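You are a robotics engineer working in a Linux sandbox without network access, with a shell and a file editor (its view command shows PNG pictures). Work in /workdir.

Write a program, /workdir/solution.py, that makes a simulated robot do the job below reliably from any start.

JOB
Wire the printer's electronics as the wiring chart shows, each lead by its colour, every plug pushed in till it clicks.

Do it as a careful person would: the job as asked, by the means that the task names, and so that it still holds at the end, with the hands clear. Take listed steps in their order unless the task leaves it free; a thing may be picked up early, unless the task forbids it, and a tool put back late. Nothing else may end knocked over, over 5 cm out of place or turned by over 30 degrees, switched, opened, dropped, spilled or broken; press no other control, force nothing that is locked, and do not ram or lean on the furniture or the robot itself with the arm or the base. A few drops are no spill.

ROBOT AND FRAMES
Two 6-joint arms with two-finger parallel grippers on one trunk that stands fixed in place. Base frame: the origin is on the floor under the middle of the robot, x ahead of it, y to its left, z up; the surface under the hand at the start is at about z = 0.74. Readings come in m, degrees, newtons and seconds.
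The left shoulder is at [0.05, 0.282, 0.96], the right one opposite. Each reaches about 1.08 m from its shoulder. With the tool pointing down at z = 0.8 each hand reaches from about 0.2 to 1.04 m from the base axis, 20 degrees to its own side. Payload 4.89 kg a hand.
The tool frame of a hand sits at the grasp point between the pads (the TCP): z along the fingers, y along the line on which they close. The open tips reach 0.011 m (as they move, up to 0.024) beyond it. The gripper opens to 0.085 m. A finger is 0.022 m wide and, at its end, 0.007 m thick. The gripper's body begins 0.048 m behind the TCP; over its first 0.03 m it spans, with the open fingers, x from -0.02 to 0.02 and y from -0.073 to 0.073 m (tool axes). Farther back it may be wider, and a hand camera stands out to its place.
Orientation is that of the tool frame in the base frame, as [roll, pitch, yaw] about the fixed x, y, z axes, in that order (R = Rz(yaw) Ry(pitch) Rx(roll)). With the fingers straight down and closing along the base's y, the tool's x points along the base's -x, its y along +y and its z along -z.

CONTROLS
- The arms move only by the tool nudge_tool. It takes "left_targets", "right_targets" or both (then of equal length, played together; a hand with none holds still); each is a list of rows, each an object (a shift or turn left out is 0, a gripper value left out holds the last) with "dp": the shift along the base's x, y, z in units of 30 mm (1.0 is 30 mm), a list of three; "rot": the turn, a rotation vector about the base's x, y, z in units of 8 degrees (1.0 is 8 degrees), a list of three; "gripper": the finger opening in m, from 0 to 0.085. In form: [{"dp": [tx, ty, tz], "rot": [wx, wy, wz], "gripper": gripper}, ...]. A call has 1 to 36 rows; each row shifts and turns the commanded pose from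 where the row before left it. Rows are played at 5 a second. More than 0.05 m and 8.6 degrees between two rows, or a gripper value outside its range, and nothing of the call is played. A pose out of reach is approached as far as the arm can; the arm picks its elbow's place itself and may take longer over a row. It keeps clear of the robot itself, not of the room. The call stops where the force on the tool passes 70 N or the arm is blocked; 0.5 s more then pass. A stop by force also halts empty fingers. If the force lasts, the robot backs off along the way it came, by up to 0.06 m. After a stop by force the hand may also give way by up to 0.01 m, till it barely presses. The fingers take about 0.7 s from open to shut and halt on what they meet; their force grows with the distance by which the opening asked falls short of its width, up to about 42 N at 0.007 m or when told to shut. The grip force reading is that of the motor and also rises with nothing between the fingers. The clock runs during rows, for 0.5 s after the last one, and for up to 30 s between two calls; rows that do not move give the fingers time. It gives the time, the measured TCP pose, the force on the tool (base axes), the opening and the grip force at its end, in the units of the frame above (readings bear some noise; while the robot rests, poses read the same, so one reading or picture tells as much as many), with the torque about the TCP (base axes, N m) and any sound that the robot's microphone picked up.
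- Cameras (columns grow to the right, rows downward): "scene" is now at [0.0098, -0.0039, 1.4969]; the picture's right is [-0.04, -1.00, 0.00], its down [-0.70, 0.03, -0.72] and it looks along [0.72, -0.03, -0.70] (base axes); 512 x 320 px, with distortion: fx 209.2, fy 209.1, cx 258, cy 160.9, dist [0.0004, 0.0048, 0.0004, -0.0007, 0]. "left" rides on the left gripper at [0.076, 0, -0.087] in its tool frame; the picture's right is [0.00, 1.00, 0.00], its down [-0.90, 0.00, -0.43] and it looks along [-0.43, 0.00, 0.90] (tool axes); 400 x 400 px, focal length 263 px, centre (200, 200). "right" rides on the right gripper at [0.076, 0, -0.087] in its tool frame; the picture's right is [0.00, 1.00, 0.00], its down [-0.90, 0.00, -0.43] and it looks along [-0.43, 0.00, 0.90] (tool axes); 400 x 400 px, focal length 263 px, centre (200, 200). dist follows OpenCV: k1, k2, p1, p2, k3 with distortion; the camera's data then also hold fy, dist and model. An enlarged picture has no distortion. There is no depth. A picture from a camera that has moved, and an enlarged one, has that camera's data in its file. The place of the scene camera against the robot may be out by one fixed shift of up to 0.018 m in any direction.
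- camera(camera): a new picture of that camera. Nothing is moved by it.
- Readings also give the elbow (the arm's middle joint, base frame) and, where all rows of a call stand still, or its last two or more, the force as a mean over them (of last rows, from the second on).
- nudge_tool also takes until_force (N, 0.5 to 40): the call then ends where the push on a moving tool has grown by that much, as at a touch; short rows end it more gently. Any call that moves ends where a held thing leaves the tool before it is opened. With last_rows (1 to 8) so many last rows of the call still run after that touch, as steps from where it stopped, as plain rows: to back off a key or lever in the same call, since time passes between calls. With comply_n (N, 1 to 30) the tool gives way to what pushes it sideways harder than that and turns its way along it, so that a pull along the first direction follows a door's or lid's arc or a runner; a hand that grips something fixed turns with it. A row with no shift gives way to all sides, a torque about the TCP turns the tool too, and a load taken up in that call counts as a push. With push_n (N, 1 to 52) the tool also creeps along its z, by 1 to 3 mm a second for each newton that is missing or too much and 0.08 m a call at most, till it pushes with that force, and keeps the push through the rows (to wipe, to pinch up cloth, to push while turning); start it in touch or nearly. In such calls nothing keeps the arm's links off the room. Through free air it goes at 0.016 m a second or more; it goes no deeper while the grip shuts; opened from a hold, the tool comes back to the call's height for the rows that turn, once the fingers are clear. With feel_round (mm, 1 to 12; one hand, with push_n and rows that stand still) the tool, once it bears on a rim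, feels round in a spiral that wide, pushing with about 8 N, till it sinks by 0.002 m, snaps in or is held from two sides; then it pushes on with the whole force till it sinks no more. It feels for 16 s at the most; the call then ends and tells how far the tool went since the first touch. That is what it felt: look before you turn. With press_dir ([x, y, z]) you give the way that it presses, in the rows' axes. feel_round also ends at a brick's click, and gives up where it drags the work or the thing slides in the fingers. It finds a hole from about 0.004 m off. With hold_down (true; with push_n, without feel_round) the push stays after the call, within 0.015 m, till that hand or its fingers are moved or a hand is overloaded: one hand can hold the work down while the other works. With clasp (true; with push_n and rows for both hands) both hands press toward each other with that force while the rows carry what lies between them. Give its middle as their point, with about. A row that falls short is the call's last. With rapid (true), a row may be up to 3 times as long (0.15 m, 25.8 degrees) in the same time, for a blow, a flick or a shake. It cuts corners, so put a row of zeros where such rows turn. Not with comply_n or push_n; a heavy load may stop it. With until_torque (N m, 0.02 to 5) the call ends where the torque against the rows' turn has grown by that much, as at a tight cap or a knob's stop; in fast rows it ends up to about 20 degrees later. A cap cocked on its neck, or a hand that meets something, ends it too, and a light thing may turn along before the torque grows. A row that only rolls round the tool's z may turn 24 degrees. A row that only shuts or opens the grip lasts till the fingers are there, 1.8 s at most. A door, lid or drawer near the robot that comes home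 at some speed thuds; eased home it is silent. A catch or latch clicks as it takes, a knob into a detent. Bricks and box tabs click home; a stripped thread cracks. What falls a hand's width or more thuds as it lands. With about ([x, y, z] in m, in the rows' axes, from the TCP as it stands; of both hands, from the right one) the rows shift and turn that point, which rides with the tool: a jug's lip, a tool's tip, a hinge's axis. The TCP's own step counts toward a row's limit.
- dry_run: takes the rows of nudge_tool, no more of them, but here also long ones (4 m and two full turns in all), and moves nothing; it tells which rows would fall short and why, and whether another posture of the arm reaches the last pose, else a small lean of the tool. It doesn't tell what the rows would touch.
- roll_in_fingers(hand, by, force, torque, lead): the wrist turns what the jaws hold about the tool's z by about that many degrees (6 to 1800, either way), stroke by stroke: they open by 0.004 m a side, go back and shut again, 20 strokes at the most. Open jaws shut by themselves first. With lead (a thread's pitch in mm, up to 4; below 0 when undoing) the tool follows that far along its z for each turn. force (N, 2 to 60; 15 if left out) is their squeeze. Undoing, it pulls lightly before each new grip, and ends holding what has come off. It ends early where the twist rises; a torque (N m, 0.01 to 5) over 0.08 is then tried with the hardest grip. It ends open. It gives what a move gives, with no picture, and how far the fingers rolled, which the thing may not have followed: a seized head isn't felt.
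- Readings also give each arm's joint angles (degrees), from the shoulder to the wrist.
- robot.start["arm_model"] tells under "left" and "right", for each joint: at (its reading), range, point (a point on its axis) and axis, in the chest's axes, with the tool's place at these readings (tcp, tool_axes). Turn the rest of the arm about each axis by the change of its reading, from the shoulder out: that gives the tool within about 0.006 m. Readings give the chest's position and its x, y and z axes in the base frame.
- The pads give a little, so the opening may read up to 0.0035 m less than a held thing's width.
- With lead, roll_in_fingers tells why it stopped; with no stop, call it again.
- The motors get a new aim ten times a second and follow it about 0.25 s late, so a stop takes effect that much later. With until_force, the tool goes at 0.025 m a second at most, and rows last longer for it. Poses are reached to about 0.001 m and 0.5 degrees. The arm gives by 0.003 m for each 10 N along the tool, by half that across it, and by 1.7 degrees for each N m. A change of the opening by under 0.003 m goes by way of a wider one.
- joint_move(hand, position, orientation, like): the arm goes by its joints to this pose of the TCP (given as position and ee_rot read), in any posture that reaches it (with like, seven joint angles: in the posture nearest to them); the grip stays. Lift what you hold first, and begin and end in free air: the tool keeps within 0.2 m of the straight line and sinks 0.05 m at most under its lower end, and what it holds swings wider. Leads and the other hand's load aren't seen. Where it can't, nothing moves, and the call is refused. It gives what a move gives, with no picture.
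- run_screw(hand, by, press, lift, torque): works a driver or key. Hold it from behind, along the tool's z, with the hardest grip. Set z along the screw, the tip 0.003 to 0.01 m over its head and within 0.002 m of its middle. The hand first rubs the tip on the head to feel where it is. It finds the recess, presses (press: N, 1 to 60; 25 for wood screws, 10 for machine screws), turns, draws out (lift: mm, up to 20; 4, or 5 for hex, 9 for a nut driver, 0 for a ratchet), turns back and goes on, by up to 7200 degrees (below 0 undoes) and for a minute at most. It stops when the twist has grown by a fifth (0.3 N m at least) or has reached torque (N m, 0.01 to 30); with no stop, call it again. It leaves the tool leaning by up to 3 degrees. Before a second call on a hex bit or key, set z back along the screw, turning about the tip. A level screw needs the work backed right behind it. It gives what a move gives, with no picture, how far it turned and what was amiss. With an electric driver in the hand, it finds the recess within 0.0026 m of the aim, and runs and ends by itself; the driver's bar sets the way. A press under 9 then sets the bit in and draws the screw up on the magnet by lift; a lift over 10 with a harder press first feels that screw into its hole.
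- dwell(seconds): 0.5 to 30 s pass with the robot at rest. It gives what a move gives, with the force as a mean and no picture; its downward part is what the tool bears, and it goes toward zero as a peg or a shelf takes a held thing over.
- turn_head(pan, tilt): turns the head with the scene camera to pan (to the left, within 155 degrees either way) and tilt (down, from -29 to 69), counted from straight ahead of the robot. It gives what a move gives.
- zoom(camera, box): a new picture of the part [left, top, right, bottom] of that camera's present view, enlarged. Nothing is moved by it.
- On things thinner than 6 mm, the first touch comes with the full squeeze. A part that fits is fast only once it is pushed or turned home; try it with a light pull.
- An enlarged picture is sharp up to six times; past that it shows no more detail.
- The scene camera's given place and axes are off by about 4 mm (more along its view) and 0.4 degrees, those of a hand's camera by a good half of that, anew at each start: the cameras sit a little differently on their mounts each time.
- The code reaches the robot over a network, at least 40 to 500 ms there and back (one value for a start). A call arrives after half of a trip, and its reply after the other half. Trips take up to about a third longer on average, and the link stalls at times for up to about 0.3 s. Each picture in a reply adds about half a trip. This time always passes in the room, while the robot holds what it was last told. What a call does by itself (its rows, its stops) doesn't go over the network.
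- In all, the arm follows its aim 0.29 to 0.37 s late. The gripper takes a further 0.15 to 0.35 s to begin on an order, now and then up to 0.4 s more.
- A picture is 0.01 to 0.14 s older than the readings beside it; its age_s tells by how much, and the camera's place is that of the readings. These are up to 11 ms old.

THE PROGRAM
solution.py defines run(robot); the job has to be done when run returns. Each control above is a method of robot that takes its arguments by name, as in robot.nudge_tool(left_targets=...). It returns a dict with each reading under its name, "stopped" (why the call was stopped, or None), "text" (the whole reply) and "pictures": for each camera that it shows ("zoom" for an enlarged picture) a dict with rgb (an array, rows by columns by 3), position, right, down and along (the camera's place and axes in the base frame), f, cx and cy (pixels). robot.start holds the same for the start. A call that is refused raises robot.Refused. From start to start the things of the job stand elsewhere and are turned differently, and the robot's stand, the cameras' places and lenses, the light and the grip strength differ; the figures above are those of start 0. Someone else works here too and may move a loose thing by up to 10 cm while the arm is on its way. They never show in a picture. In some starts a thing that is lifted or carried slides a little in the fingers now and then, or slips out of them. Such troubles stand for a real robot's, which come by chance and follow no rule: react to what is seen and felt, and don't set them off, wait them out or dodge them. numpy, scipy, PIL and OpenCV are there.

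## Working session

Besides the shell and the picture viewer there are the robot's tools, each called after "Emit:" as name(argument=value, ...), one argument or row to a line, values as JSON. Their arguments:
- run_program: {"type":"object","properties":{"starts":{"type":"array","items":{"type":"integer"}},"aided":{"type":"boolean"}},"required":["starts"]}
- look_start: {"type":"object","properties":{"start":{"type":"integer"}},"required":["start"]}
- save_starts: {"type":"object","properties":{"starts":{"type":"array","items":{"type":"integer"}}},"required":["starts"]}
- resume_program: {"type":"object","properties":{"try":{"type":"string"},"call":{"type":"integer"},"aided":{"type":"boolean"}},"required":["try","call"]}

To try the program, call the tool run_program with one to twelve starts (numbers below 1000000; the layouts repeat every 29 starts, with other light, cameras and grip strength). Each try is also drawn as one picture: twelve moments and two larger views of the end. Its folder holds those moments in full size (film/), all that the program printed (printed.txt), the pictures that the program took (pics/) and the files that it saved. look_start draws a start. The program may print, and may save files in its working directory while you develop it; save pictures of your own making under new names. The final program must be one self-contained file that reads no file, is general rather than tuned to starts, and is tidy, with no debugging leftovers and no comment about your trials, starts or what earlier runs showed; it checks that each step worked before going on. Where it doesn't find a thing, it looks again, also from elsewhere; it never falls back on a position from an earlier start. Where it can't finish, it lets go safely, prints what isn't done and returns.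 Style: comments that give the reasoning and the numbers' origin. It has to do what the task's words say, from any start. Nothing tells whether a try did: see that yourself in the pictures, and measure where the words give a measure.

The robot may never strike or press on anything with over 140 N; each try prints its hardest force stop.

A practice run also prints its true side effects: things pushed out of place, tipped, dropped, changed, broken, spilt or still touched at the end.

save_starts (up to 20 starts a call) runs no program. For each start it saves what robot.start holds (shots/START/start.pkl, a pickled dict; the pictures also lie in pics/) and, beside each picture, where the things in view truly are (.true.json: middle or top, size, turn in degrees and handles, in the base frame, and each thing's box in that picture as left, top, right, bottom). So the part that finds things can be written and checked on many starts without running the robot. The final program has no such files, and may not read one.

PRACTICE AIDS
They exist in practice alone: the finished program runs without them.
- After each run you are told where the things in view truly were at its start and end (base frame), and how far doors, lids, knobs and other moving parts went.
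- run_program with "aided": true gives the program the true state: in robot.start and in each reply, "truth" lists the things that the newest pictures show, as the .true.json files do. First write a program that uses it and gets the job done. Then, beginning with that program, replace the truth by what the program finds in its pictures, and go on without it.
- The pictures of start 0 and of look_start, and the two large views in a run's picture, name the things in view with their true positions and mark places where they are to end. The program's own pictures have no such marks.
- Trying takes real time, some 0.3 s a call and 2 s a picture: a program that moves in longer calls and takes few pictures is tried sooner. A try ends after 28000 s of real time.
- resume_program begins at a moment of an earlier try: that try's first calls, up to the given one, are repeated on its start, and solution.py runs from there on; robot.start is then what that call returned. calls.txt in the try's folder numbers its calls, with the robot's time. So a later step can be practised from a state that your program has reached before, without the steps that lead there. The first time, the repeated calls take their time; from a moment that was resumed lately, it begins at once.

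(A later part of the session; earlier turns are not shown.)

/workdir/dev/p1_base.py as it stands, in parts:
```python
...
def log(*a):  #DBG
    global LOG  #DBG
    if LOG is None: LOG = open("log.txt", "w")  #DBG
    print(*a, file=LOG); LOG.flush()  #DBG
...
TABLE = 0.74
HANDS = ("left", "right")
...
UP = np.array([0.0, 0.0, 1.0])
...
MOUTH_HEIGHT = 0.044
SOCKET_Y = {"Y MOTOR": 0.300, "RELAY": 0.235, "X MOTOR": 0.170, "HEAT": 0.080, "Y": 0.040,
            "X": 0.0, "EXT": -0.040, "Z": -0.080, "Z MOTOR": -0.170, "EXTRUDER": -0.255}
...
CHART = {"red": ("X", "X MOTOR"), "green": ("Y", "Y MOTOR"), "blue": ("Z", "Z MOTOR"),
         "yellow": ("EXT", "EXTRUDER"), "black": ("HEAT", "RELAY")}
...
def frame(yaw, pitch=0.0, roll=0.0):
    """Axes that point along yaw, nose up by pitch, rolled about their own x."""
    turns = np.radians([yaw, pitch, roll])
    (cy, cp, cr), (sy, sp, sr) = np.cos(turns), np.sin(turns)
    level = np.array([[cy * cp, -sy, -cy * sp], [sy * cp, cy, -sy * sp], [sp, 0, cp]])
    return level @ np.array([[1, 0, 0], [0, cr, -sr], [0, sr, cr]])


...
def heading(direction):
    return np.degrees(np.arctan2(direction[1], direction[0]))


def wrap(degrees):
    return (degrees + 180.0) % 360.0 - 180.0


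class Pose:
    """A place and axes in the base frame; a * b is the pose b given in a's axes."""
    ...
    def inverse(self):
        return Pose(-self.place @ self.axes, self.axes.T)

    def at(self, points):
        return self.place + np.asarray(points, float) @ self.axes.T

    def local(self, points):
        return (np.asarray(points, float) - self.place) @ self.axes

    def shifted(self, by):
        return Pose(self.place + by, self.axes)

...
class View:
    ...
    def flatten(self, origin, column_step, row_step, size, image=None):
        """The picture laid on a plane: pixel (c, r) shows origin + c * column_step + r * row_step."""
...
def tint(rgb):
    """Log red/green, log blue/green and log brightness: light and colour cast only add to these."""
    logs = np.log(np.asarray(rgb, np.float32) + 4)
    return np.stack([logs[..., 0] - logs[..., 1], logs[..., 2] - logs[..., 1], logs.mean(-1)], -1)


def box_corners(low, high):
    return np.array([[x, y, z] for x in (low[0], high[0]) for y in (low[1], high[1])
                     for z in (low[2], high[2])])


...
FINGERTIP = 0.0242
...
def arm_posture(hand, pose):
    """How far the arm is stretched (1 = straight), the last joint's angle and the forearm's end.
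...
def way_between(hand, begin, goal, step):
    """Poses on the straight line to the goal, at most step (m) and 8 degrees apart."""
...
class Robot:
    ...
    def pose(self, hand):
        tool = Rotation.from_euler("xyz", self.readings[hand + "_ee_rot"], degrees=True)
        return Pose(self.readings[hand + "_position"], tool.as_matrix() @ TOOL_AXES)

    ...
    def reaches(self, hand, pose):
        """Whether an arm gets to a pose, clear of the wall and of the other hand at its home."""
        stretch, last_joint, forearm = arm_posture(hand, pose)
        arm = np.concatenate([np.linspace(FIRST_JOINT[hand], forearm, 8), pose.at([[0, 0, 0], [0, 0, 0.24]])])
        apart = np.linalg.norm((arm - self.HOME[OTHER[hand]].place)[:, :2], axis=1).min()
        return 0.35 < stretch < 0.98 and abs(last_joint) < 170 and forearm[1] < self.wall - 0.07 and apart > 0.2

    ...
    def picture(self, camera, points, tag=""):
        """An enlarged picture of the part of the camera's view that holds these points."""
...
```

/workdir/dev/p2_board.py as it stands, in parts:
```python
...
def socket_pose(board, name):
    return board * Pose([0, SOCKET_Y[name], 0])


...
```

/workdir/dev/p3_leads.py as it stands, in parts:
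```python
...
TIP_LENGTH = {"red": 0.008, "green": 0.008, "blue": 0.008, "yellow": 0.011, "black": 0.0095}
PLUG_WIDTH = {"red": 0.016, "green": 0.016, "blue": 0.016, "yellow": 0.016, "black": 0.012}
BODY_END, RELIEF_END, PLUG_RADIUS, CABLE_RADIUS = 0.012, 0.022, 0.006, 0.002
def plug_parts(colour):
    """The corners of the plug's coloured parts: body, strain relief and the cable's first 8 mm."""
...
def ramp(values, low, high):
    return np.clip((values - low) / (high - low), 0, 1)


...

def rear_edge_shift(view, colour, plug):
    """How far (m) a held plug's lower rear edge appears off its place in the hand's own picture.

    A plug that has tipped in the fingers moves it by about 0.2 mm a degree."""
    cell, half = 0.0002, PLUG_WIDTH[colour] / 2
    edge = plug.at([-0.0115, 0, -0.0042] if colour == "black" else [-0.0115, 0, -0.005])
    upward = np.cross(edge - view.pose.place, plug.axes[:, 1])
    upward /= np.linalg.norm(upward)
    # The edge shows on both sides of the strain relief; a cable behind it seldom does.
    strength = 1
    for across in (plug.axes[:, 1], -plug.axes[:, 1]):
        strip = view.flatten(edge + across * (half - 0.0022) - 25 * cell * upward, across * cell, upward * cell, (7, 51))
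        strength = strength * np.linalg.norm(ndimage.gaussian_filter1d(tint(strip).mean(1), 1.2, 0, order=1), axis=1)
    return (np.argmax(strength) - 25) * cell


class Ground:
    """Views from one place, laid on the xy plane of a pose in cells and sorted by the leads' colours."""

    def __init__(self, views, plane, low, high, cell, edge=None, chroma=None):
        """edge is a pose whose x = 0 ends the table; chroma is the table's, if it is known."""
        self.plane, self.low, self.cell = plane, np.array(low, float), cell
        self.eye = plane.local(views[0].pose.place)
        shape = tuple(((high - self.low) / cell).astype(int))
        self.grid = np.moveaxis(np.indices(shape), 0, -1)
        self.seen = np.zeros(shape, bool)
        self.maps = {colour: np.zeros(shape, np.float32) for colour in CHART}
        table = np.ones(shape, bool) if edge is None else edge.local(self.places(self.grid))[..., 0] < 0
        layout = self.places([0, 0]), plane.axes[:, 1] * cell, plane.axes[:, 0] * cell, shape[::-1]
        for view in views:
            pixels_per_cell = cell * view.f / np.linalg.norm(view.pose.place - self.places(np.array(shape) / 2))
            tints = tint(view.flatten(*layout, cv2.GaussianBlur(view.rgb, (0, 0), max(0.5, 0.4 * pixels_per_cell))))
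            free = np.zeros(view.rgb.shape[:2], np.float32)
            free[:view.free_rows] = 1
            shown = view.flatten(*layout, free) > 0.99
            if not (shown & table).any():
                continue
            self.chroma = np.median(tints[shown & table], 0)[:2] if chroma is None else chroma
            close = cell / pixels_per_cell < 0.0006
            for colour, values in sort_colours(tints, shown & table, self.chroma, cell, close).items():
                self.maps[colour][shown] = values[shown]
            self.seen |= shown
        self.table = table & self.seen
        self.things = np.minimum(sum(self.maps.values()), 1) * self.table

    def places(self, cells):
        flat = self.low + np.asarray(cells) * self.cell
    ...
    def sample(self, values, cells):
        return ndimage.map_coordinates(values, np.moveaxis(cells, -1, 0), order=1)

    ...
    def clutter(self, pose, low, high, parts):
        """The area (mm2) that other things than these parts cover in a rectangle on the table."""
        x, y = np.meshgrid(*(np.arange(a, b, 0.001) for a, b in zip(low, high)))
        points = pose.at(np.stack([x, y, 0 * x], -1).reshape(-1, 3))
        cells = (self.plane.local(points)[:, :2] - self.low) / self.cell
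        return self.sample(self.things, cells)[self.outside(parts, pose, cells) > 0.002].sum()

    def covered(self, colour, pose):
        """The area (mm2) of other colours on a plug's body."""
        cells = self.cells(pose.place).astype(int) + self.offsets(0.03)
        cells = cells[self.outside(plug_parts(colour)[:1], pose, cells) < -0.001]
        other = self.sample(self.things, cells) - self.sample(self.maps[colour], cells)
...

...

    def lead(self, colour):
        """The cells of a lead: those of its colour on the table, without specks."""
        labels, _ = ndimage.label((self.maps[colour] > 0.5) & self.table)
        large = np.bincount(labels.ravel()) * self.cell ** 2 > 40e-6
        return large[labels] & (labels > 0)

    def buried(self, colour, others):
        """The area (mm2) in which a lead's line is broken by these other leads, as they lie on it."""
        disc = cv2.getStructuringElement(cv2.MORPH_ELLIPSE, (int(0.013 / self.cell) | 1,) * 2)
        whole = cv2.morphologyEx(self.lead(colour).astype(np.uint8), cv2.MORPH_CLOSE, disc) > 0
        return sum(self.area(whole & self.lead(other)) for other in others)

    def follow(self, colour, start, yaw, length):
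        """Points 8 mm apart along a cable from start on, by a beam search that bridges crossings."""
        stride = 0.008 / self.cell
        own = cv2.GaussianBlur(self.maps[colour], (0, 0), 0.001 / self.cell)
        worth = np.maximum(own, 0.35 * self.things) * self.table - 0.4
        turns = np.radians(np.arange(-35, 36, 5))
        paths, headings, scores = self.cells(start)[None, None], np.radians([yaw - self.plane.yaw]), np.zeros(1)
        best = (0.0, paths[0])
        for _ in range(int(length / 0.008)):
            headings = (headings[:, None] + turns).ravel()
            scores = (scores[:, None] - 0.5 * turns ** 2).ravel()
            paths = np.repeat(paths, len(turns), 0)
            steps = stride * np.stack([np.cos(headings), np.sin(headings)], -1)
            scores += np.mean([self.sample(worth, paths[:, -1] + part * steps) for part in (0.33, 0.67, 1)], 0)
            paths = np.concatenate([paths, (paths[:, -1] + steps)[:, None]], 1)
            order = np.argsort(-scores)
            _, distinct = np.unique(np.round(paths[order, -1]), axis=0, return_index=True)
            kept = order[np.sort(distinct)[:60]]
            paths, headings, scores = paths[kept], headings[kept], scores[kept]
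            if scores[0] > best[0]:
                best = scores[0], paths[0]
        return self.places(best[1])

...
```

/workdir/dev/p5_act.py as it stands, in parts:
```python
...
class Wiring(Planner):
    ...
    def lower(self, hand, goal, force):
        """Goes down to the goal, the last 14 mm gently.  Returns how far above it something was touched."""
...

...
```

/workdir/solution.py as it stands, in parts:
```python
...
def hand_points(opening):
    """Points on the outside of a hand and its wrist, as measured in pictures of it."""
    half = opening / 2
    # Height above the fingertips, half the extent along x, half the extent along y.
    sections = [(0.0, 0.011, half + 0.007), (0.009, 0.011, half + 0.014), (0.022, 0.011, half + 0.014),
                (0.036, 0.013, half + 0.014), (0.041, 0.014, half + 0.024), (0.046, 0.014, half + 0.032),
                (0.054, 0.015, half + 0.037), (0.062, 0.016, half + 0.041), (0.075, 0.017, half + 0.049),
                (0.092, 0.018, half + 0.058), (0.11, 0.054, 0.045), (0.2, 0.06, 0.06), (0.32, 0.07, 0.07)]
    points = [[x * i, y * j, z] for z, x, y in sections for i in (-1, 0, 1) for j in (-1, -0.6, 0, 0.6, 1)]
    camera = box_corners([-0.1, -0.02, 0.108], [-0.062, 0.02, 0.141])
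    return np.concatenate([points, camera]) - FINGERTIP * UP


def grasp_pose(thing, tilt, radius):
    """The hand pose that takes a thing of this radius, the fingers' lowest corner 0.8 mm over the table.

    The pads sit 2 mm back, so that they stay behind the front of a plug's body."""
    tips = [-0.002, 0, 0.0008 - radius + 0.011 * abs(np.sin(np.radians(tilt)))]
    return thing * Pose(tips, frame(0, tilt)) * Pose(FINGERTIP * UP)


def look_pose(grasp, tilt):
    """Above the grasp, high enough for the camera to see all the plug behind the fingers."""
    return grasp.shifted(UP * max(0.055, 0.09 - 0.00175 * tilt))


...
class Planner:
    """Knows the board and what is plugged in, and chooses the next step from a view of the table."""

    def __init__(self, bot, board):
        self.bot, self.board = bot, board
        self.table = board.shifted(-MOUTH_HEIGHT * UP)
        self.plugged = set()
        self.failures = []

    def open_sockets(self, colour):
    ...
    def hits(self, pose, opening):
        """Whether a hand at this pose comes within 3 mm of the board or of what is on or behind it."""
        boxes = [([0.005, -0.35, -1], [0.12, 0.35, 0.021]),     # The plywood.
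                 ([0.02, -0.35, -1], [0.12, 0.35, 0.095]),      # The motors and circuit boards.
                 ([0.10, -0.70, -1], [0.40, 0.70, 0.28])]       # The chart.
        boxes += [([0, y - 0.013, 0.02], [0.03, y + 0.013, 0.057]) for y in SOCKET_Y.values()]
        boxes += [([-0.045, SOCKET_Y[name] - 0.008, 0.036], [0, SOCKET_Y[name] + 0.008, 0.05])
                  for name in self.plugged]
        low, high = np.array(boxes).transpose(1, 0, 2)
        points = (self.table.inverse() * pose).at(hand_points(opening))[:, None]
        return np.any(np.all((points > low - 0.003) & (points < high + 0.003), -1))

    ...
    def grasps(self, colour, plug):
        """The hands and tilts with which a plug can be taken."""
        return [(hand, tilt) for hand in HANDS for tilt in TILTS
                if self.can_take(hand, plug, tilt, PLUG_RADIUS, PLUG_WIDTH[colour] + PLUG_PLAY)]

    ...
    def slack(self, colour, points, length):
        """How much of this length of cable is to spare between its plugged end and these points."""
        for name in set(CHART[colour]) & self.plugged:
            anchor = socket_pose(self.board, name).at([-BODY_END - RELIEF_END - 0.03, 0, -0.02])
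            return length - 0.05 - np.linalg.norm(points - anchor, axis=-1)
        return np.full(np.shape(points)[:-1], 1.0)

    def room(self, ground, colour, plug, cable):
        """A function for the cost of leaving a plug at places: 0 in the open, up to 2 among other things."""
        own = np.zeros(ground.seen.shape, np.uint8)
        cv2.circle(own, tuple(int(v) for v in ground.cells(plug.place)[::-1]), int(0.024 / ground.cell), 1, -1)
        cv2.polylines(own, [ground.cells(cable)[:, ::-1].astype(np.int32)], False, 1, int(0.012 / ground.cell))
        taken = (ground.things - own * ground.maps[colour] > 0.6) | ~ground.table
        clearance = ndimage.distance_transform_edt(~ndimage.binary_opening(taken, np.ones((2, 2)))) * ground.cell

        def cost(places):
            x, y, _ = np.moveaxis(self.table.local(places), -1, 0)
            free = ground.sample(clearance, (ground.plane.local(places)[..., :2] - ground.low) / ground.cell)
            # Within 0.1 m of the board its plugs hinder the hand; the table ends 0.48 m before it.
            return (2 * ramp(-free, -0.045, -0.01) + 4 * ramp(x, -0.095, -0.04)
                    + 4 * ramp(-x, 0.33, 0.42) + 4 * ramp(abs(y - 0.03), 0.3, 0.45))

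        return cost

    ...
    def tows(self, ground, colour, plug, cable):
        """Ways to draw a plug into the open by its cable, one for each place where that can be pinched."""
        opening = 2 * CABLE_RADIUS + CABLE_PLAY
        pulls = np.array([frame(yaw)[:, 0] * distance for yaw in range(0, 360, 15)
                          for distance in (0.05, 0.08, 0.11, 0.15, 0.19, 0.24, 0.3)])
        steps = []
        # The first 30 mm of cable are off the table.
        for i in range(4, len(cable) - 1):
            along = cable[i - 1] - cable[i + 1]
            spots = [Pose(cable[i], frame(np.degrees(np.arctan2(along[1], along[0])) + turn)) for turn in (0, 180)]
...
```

View /tmp/a.png

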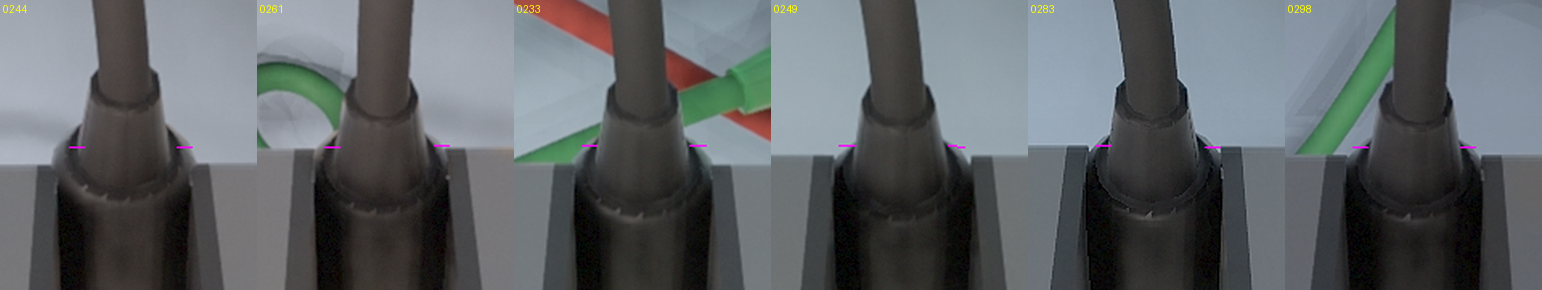

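```bash
cd /workdir/dev; python3 - <<'EOF'
s=open('p3_leads.py').read()
a=s.index('def rear_edge_shift'); b=s.index('class Ground:')
s=s[:a]+'''def sits_right(view, colour, plug):
    """Whether a held plug's lower rear edge shows within 0.8 mm of its place in the hand's picture.

    A plug that tips in the fingers moves this edge by about 0.2 mm a degree."""
    cell, half = 0.0002, PLUG_WIDTH[colour] / 2
    edge = plug.at([-0.0113, 0, -0.0042 if colour == "black" else -0.005])
    upward = np.cross(edge - view.pose.place, plug.axes[:, 1])
    upward /= np.linalg.norm(upward)
    # The edge shows on both sides of the strain relief; a cable behind it seldom does.
    strength = 1
    for across in (plug.axes[:, 1], -plug.axes[:, 1]):
        strip = view.flatten(edge + across * (half - 0.0022) - 25 * cell * upward, across * cell, upward * cell, (7, 51))
        strength = strength * np.linalg.norm(ndimage.gaussian_filter1d(tint(strip).mean(1), 1.2, 0, order=1), axis=1)
    log("  edge", colour, round((np.argmax(strength) - 25) * 0.2, 1), round(float(strength[22:29].max() / strength.max()), 2))  #DBG
    return strength[22:29].max() > 0.5 * strength.max()


'''+s[b:]
a=s.index('    def lead(self'); b=s.index('    def follow(self')
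s=s[:a]+'''    def lead(self, colour):
        """The cells of a lead: those of its colour on the table, without specks."""
        labels, _ = ndimage.label((self.maps[colour] > 0.2) & self.table)
        large = np.bincount(labels.ravel(), self.maps[colour].ravel()) * self.cell ** 2 > 30e-6
        return large[labels] & (labels > 0)

    def crossings(self, lower, upper):
        """How often one lead's cells are cut in two by another's, which then lies on top."""
        near = np.ones((int(0.008 / self.cell),) * 2, np.uint8)
        bridged = lower | (cv2.dilate(upper.astype(np.uint8), near) & cv2.dilate(lower.astype(np.uint8), near))
        return ndimage.label(lower)[1] - len(np.unique(ndimage.label(bridged)[0][lower]))

'''+s[b:]
open('p3_leads.py','w').write(s)
EOF
cat > p4_plan.py <<'EOF'


# ---------------------------------------------------------------- planning

CABLE_LENGTH = 0.36     # Between the strain reliefs.
CARRY_HEIGHT = 0.064    # Of a carried plug's axis: its underside clears the sockets, 0.056 high.
HANG_HEIGHT = 0.43      # The same for a lead to hang free, its other plug 0.035 over the table.
PLUG_PLAY, CABLE_PLAY = 0.008, 0.009    # By how much the fingers open wider than what they take.
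TILTS = (20, 10, 30, 0)                 # Fingers that lean forward reach farther and see the plug better.
CABLE_PIECE = [box_corners([-0.02, -0.003, -0.002], [0.02, 0.003, 0.002])]


def hand_points(opening):
    """Points on the outside of a hand and its wrist, as measured in pictures of it."""
    half = opening / 2
    # Height above the fingertips, half the extent along x, half the extent along y.
    sections = [(0.0, 0.011, half + 0.007), (0.009, 0.011, half + 0.014), (0.022, 0.011, half + 0.014),
                (0.036, 0.013, half + 0.014), (0.041, 0.014, half + 0.024), (0.046, 0.014, half + 0.032),
                (0.054, 0.015, half + 0.037), (0.062, 0.016, half + 0.041), (0.075, 0.017, half + 0.049),
                (0.092, 0.018, half + 0.058), (0.11, 0.054, 0.045), (0.2, 0.06, 0.06), (0.32, 0.07, 0.07)]
    points = [[x * i, y * j, z] for z, x, y in sections for i in (-1, 0, 1) for j in (-1, -0.6, 0, 0.6, 1)]
    camera = box_corners([-0.1, -0.02, 0.108], [-0.062, 0.02, 0.141])
    return np.concatenate([points, camera]) - FINGERTIP * UP


def grasp_pose(thing, tilt, radius=PLUG_RADIUS):
    """The hand pose that takes a thing of this radius, the fingers' lowest corner 0.8 mm over the table.

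    The pads sit 2 mm back, so that they stay behind the front of a plug's body."""
    tips = [-0.002, 0, 0.0008 - radius + 0.011 * abs(np.sin(np.radians(tilt)))]
    return thing * Pose(tips, frame(0, tilt)) * Pose(FINGERTIP * UP)


def look_pose(grasp, tilt):
    """Above the grasp, high enough for the camera to see all the plug behind the fingers."""
    return grasp.shifted(UP * max(0.055, 0.09 - 0.00175 * tilt))


def raised(plug, height=CARRY_HEIGHT):
    return Pose([*plug.place[:2], TABLE + height], plug.axes)


def arc(hand, plug, goal):
    """A plug's route to a goal over a hump, which lifts its cable so that it sweeps nothing along."""
    way = [raised(plug), *way_between(hand, raised(plug), raised(goal), 0.02)]
    hump = min(0.11, 0.4 * np.linalg.norm((goal.place - plug.place)[:2]))
    return [way[0], way[len(way) // 2].shifted(hump * UP), way[-1]]


def hoist(plug, spot, goal):
    """A plug's route up till its lead hangs free, and its route on to the goal.

    The other plug lands at the spot, and the cable is laid out from there.  That way the lead
    is dragged over no other.  Pointing ahead, the hand reaches farthest at that height."""
    top = raised(Pose(plug.at([-0.05, 0, 0]), frame(0, 20)), HANG_HEIGHT)
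    # The cable hangs from 0.035 behind the held plug's middle.
    over = raised(Pose(spot, frame(heading(goal.place - spot))), HANG_HEIGHT) * Pose([0.035, 0, 0])
    return [raised(plug, 0.1), top], [over, over * Pose([0, 0, -0.03]), over * Pose([0.06, 0, -0.07]), raised(goal)]


def trail(chain, goals):
    """Where a cable's far end comes to lie when its near end is led to each of the goals.

    The cable is taken as a chain of stiff links, each of which follows the one before it."""
    lengths = np.linalg.norm(np.diff(chain, axis=0), axis=1)
    points = np.repeat(chain[:, None], len(goals), 1)
    for part in np.linspace(0, 1, 25)[1:]:
        points[0] = chain[0] + part * (goals - chain[0])
        for i, length in enumerate(lengths):
            link = points[i + 1] - points[i]
            points[i + 1] = points[i] + link * length / np.linalg.norm(link, axis=1, keepdims=True)
    return points[-1]


@dataclass
class Step:
    """Something to do with a lead: a hand takes it at thing and leads that through the route.

    "insert" takes a plug to the socket, "clear" lays a whole lead out of the way, "shift" lays a
    plug down elsewhere, and "tow" pinches the cable and draws it along, so that the plug follows."""
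    kind: str
    cost: float
    colour: str
    thing: Pose
    hand: str
    tilt: float
    route: list                 # On which the lead may catch on others.
    free_route: list = ()       # After that, with the lead hanging free.
    socket: str = None


def cheapest(steps):
    return min((step for step in steps if step and np.isfinite(step.cost)), key=lambda step: step.cost, default=None)


class Planner:
    """Knows the board and what is plugged in, and chooses the next step from a view of the table."""

    def __init__(self, bot, board):
        self.bot, self.board = bot, board
        self.table = board.shifted(-MOUTH_HEIGHT * UP)
        self.plugged = set()
        self.history = []   # The steps tried so far, each with whether it worked.

    def open_sockets(self, colour):
        return [name for name in CHART[colour] if name not in self.plugged]

    def failures(self, colour, place=None, hand=None):
        """How many steps with this lead went wrong; only those at this place or with this hand, if given."""
        return sum(not worked and step.colour == colour and hand in (None, step.hand)
                   and (place is None or np.linalg.norm(step.thing.place - place) < 0.012)
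                   for step, worked in self.history)

    # What the hands can do.

    def hits(self, pose, opening):
        """Whether a hand at this pose comes within 3 mm of the board or of what is on or behind it."""
        boxes = [([0.005, -0.35, -1], [0.12, 0.35, 0.021]),     # The plywood.
                 ([0.02, -0.35, -1], [0.12, 0.35, 0.095]),      # The motors and circuit boards.
                 ([0.10, -0.70, -1], [0.40, 0.70, 0.28])]       # The chart.
        boxes += [([0, y - 0.013, 0.02], [0.03, y + 0.013, 0.057]) for y in SOCKET_Y.values()]
        boxes += [([-0.045, SOCKET_Y[name] - 0.008, 0.036], [0, SOCKET_Y[name] + 0.008, 0.05])
                  for name in self.plugged]
        low, high = np.array(boxes).transpose(1, 0, 2)
        points = (self.table.inverse() * pose).at(hand_points(opening))[:, None]
        return np.any(np.all((points > low - 0.003) & (points < high + 0.003), -1))

    def can_take(self, hand, thing, tilt, radius, opening):
        grasp = grasp_pose(thing, tilt, radius)
        return (self.bot.reaches(hand, grasp) and self.bot.reaches(hand, look_pose(grasp, tilt))
                and not self.hits(grasp, opening))

    def grasps(self, colour, plug):
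        """The hands and tilts with which a plug can be taken."""
        return [(hand, tilt) for hand in HANDS for tilt in TILTS
                if self.can_take(hand, plug, tilt, PLUG_RADIUS, PLUG_WIDTH[colour] + PLUG_PLAY)]

    def effort(self, hand, tilt, route):
        """The cost of carrying a plug through these poses, roughly in metres; infinite where the arm can't."""
        stops = [grasp_pose(pose, tilt) for pose in route]
        if not all(self.bot.reaches(hand, stop) for stop in stops[::-1]):
            return np.inf
        way = [pose for a, b in zip(stops, stops[1:]) for pose in way_between(hand, a, b, 0.05)[::-4][::-1]]
        if not all(self.bot.reaches(hand, pose) for pose in way):
            return np.inf
        stretch, last_joint = np.array([arm_posture(hand, pose)[:2] for pose in way]).T
        return (0.5 * np.linalg.norm(route[-1].place - route[0].place) + abs(np.diff(last_joint)).sum() / 900
                + 4 * max(0, stretch.max() - 0.93) + abs(tilt - TILTS[0]) / 100)

    def approach(self, colour, name):
        """A plug's poses on the way into a socket: where it is checked over the table, nearer, and home."""
        other = [SOCKET_Y[n] - SOCKET_Y[name] for n in CHART[colour] if n != name and n in self.plugged]
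        mouth, up = socket_pose(self.board, name), CARRY_HEIGHT - MOUTH_HEIGHT
        # With the other end plugged in, staying nearer to it keeps the cable slack.
        return [mouth * Pose([-0.135, 0.3 * sum(other), up]), mouth * Pose([-0.065, 0, 0.7 * up]),
                mouth * Pose([-BODY_END - TIP_LENGTH[colour] - 0.012, 0, 0]), mouth * Pose([-BODY_END, 0, 0])]

    def carry(self, kind, cost, colour, plug, grasps, goal, spot=None, socket=None):
        """The step that takes a plug to a goal with the best of these grasps, or None.

        With a spot for the other plug to land on, the whole lead is lifted."""
        steps = []
        for hand, tilt in grasps:
            routes = (arc(hand, plug, goal), []) if spot is None else hoist(plug, spot, goal)
            end = self.approach(colour, socket)[1:] if socket else [goal]
            effort = self.effort(hand, tilt, routes[0] + routes[1] + end)
            steps.append(Step(kind, cost + effort + 0.6 * self.failures(colour, plug.place, hand),
                              colour, plug, hand, tilt, *routes, socket))
        return cheapest(steps)

    def insertion(self, colour, plug, name):
        """The step that takes a plug to a socket and leaves the rest of the lead to follow, or None."""
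        return self.carry("insert", 0, colour, plug, self.grasps(colour, plug), self.approach(colour, name)[0], socket=name)

    # Where there is room.

    def hindrance(self, ground, colour, plug):
        """The cost of other things on a plug and where the fingers come down beside it."""
        reach = (PLUG_WIDTH[colour] + PLUG_PLAY) / 2 + 0.008
        area = (ground.clutter(plug, [-0.014, -reach], [0.008, reach], plug_parts(colour))
                + ground.covered(colour, plug))
        return 2.5 * ramp(area, 8, 40) + 0.6 * self.failures(colour, plug.place)

    def slack(self, colour, points, length):
        """How much of this length of cable is to spare between its plugged end and these points."""
        for name in set(CHART[colour]) & self.plugged:
            anchor = socket_pose(self.board, name).at([-BODY_END - RELIEF_END - 0.03, 0, -0.02])
            return length - 0.05 - np.linalg.norm(points - anchor, axis=-1)
        return np.full(np.shape(points)[:-1], 1.0)

    def room(self, ground, colour, moved=None):
        """A function for the cost of leaving a plug at places: 0 in the open, up to 2 among other things.

        moved is the line of the lead's part that will have left its place, if not all of it."""
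        gone = np.full(ground.seen.shape, moved is None, np.uint8)
        if moved is not None:
            cv2.polylines(gone, [ground.cells(moved)[:, ::-1].astype(np.int32)], False, 1, int(0.028 / ground.cell))
        taken = ~ground.table
        for other, cells in ground.leads.items():
            taken |= cells & (gone == 0) if other == colour else cells
        clearance = ndimage.distance_transform_edt(~taken) * ground.cell

        def cost(places):
            x, y, _ = np.moveaxis(self.table.local(places), -1, 0)
            free = ground.sample(clearance, (ground.plane.local(places)[..., :2] - ground.low) / ground.cell)
            # Within 0.1 m of the board its plugs hinder the hand; the table ends 0.48 m before it.
            return (2 * ramp(-free, -0.06, -0.01) + 4 * ramp(x, -0.095, -0.04)
                    + 4 * ramp(-x, 0.40, 0.45) + 4 * ramp(abs(y - 0.03), 0.42, 0.5))

        return cost

    def bay(self, ground, colour):
        """How likely each cell is to end up under this lead's loop, which hangs about 0.2 m out."""
        x, y, _ = np.moveaxis(self.table.local(ground.places(ground.grid)), -1, 0)
        low, high = sorted(SOCKET_Y[name] for name in CHART[colour])
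        return ramp(x, -0.23, -0.17) * ramp(y, low - 0.04, low) * ramp(-y, -high - 0.04, -high)

    # The kinds of step.

    def first_insertions(self, ground, colour, plugs):
        """Ways to plug in one end of a loose lead, with the other laid down ready to be taken."""
        room, options = self.room(ground, colour), []
        for name, second in (CHART[colour], CHART[colour][::-1]):
            for turn in range(-75, 76, 15):
                # From the socket, 0.43 m by way of the first stop lays the lead out nearly straight.
                line = Pose(self.approach(colour, name)[0].place, frame(self.board.yaw + turn))
                lying = raised(line * Pose([-0.27, 0, 0], frame(180)), PLUG_RADIUS)
                # Laid towards its own socket, the second plug makes a plain U on its way there.
                crossed = turn * (SOCKET_Y[second] - SOCKET_Y[name]) > 0
                cost = (room(lying.at([[0.03, 0, 0], [-0.02, 0, 0]])).max() + 0.5 * crossed + abs(abs(turn) - 40) / 200
                        + 0.4 * room(lying.at([[-x, 0, 0] for x in np.arange(0.04, 0.2, 0.02)])).mean())
                options.append((cost, name, second, lying))
        steps = []
        for cost, name, second, lying in sorted(options, key=lambda option: option[0]):
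            if steps and cost + 0.3 > cheapest(steps).cost:
                break
            # The plug may come to lie some way off its planned heading.
            onward = [self.insertion(colour, lying * Pose([0, 0, 0], frame(off)), second) for off in (-20, 20)]
            cost += sum(0.2 * step.cost if step else 0.5 for step in onward)
            steps += filter(None, (self.carry("insert", cost + extra, colour, plug, grasps, self.approach(colour, name)[0],
                                              lying.at([0.03, 0, 0]), name) for plug, grasps, extra in plugs))
        return steps

    def clearings(self, ground, colour, plugs):
        """Ways to lay a loose lead out straight in the open, beyond the loops that are to come."""
        room = self.room(ground, colour)
        lines = [self.table * Pose([x, y, PLUG_RADIUS], frame(yaw)) for x in np.arange(-0.41, -0.25, 0.03)
                 for y in np.arange(-0.48, 0.5, 0.04) for yaw in (-120, -105, -90, -75, -60, 60, 75, 90, 105, 120)]
        places = np.array([line.at([[-x, 0, 0] for x in np.linspace(0, 0.4, 11)]) for line in lines])
        depth = self.table.local(places)[..., 0]
        costs = (room(places) + 2 * ramp(depth, -0.27, -0.2)).max(1) + 2 * (depth.mean(1) + 0.41)
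        steps = []
        for i in np.argsort(costs)[:40]:
            if steps and costs[i] + 0.4 > cheapest(steps).cost:
                break
            if self.grasps(colour, lines[i]):
                steps += filter(None, (self.carry("clear", costs[i] + extra, colour, plug, grasps, lines[i], places[i, -1])
                                       for plug, grasps, extra in plugs))
        return steps

    def shift(self, ground, colour, plug, grasps, room):
        """The best step that lays a plug down where a hand can take it on to a socket, or None."""
        places = self.table.at([[x, y, PLUG_RADIUS] for x in np.arange(-0.35, -0.1, 0.02)
                                for y in np.arange(-0.34, 0.39, 0.02)])
        costs = room(places) + 2 * np.linalg.norm((places - plug.place)[:, :2], axis=1)
        costs[self.slack(colour, places, CABLE_LENGTH - 0.02) < 0] = np.inf
        steps = []
        for i in np.argsort(costs)[:60:3]:
            if not np.isfinite(costs[i]) or (steps and costs[i] + 0.2 > cheapest(steps).cost):
                break
            for yaw in (0, 50, -50, 100, -100):
                goal = Pose(places[i], frame(self.board.yaw + yaw))
                step = self.carry("shift", costs[i], colour, plug, grasps, goal)
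                onward = step and cheapest(self.insertion(colour, goal, name) for name in self.open_sockets(colour))
                if onward and self.slack(colour, goal.at([-RELIEF_END - 0.02, 0, 0]), CABLE_LENGTH - 0.02) > 0:
                    step.cost += onward.cost
                    steps.append(step)
        return cheapest(steps)

    def tows(self, ground, colour, plug, cable):
        """Ways to draw a plug into the open by its cable, one for each place where that can be pinched."""
        opening = 2 * CABLE_RADIUS + CABLE_PLAY
        pulls = np.array([frame(yaw)[:, 0] * distance for yaw in range(0, 360, 15)
                          for distance in (0.05, 0.08, 0.11, 0.15, 0.19, 0.24)])
        steps = []
        # The first 30 mm of cable are off the table.
        for i in range(4, len(cable) - 1):
            spots = [Pose(cable[i], frame(heading(cable[i - 1] - cable[i + 1]) + turn)) for turn in (0, 180)]
            if ground.clutter(spots[0], [-0.015, -0.015], [0.015, 0.015], CABLE_PIECE) > 12:
                continue
            pinches = [(hand, tilt, spot) for tilt in (0, 10, 20) for hand in HANDS for spot in spots
                       if self.can_take(hand, spot, tilt, CABLE_RADIUS, opening)]
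            if not pinches:
                continue
            chain = np.concatenate([cable[i:2:-4], plug.at([[-RELIEF_END, 0, 0], [0, 0, 0]])])
            chain[:, 2] = cable[i, 2]
            goals = cable[i] + pulls
            ends = trail(chain, goals)
            room = self.room(ground, colour, np.concatenate([[plug.place], cable[:i + 3]]))
            costs = (room(ends) + 0.3 * room(goals) + 6 * np.linalg.norm(pulls, axis=1) + 0.02 * i
                     + 2 * ramp(-np.linalg.norm(ends - plug.place, axis=1), -0.04, -0.02)
                     + 1.5 * self.failures(colour, cable[i]))
            costs[(self.slack(colour, goals, CABLE_LENGTH - 0.008 * i) < 0)
                  | (self.table.local(goals)[:, 0] > -0.08)] = np.inf
            for k in np.argsort(costs)[:10]:
                able = [Step("tow", costs[k] + tilt / 50 + abs(wrap(spot.yaw)) / 900
                             + 0.3 * arm_posture(hand, grasp_pose(spot, tilt))[0],
                             colour, spot, hand, tilt, [spot.shifted(pulls[k])])
                        for hand, tilt, spot in pinches
                        if self.can_take(hand, spot.shifted(pulls[k]), tilt, CABLE_RADIUS, opening)]
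                if able:
                    steps.append(cheapest(able))
                    break
        return steps

    # Choosing among them.

    def step_for(self, ground, colour, found, clear=False):
        """The best step that plugs a lead in or clears it away; if no plug lies free, a step towards that."""
        plugs = [(plug, self.grasps(colour, plug), self.hindrance(ground, colour, plug)) for plug in found]
        log("  plugs", colour, [(self.table.inverse() * p, len(g), round(float(e), 1)) for p, g, e in plugs])  #DBG
        sockets = self.open_sockets(colour)
        if len(sockets) == 2:
            steps = (self.clearings if clear else self.first_insertions)(ground, colour, plugs)
        else:
            steps = [self.carry("insert", extra, colour, plug, grasps, self.approach(colour, *sockets)[0], socket=sockets[0])
                     for plug, grasps, extra in plugs]
        direct = cheapest(steps)
        if direct and self.hindrance(ground, colour, direct.thing) < 1:
            return direct
        for plug, grasps, extra in plugs:
            cable = ground.follow(colour, plug.at([-RELIEF_END, 0, 0]), plug.yaw + 180, 0.22)
            room = self.room(ground, colour, np.concatenate([[plug.place], cable[:12]]))
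            for step in filter(None, [self.shift(ground, colour, plug, grasps, room), *self.tows(ground, colour, plug, cable)]):
                step.cost = 1.4 + 0.4 * step.cost + (extra if step.kind == "shift" else 0)
                steps.append(step)
        return cheapest(steps)

    def agenda(self, ground):
        """What to do with the leads, best first, as pairs of a colour and whether to clear it away.

        A plugged lead's loop would bury loose leads in its bay, so those go in or away before it.
        A lead that lies under another loose one waits."""
        loose = [colour for colour in CHART if len(self.open_sockets(colour)) == 2]
        bays = {colour: self.bay(ground, colour) for colour in loose}
        # 250 mm2 are 6 cm of cable or most of a plug.
        blocks = {(a, b): ramp(ground.area(bays[b] * ground.leads[a]), 40, 250) for a in loose for b in loose if a != b}
        on_top = {(a, b): ground.crossings(ground.leads[b], ground.leads[a])
                  > ground.crossings(ground.leads[a], ground.leads[b]) for a, b in blocks}

        def trouble(colour, without=None):
            return sum(blocks[a, b] + 1.5 * on_top[a, b] for a, b in blocks if b == colour and a != without)

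        costs = {(colour, False): -3 for colour in CHART if len(self.open_sockets(colour)) == 1}
        for colour in loose:
            in_the_way = sum(blocks[a, b] for a, b in blocks if a == colour)
            costs[colour, False] = trouble(colour) - 0.01 * in_the_way
            if len(loose) > 1:
                repeats = sum(step.kind == "clear" and step.colour == colour and worked for step, worked in self.history)
                costs[colour, True] = (0.3 + 0.5 * min(trouble(other, colour) for other in loose if other != colour)
                                       + 1.5 * sum(on_top[a, b] for a, b in blocks if b == colour)
                                       + 2 * repeats - 0.05 * in_the_way + 2 * (in_the_way < 0.3))
        log("  agenda", sorted((round(float(v), 2), c, "clear" if k else "in") for (c, k), v in costs.items())[:4], [k for k, v in on_top.items() if v])  #DBG
        # After every fourth mishap with a lead, the others have their turn.
        return sorted(costs, key=lambda item: costs[item] + 5 * (self.failures(item[0]) // 4))

    def next_step(self, ground):
        for colour, clear in self.agenda(ground):
            step = self.step_for(ground, colour, ground.plugs(colour, len(self.open_sockets(colour))), clear)
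            if step:
                return step
        return None
EOF
python3 - <<'EOF'
s=open('/workdir/dev/p3_leads.py').read()
s=s.replace('''    def lead(self, colour):
        """The cells of a lead: those of its colour on the table, without specks."""
        labels, _ = ndimage.label((self.maps[colour] > 0.2) & self.table)
        large = np.bincount(labels.ravel(), self.maps[colour].ravel()) * self.cell ** 2 > 30e-6
        return large[labels] & (labels > 0)
''','''    def patches(self, values):
        """The cells on the table in which a colour shows, without specks."""
        labels, _ = ndimage.label((values > 0.2) & self.table)
        large = np.bincount(labels.ravel(), values.ravel()) * self.cell ** 2 > 30e-6
        return large[labels] & (labels > 0)
''')
s=s.replace('''        self.things = np.minimum(sum(self.maps.values()), 1) * self.table
''','''        self.things = np.minimum(sum(self.maps.values()), 1) * self.table
        self.leads = {colour: self.patches(values) for colour, values in self.maps.items()}
''')
open('/workdir/dev/p3_leads.py','w').write(s)
EOF
```

```text
(no output)
```

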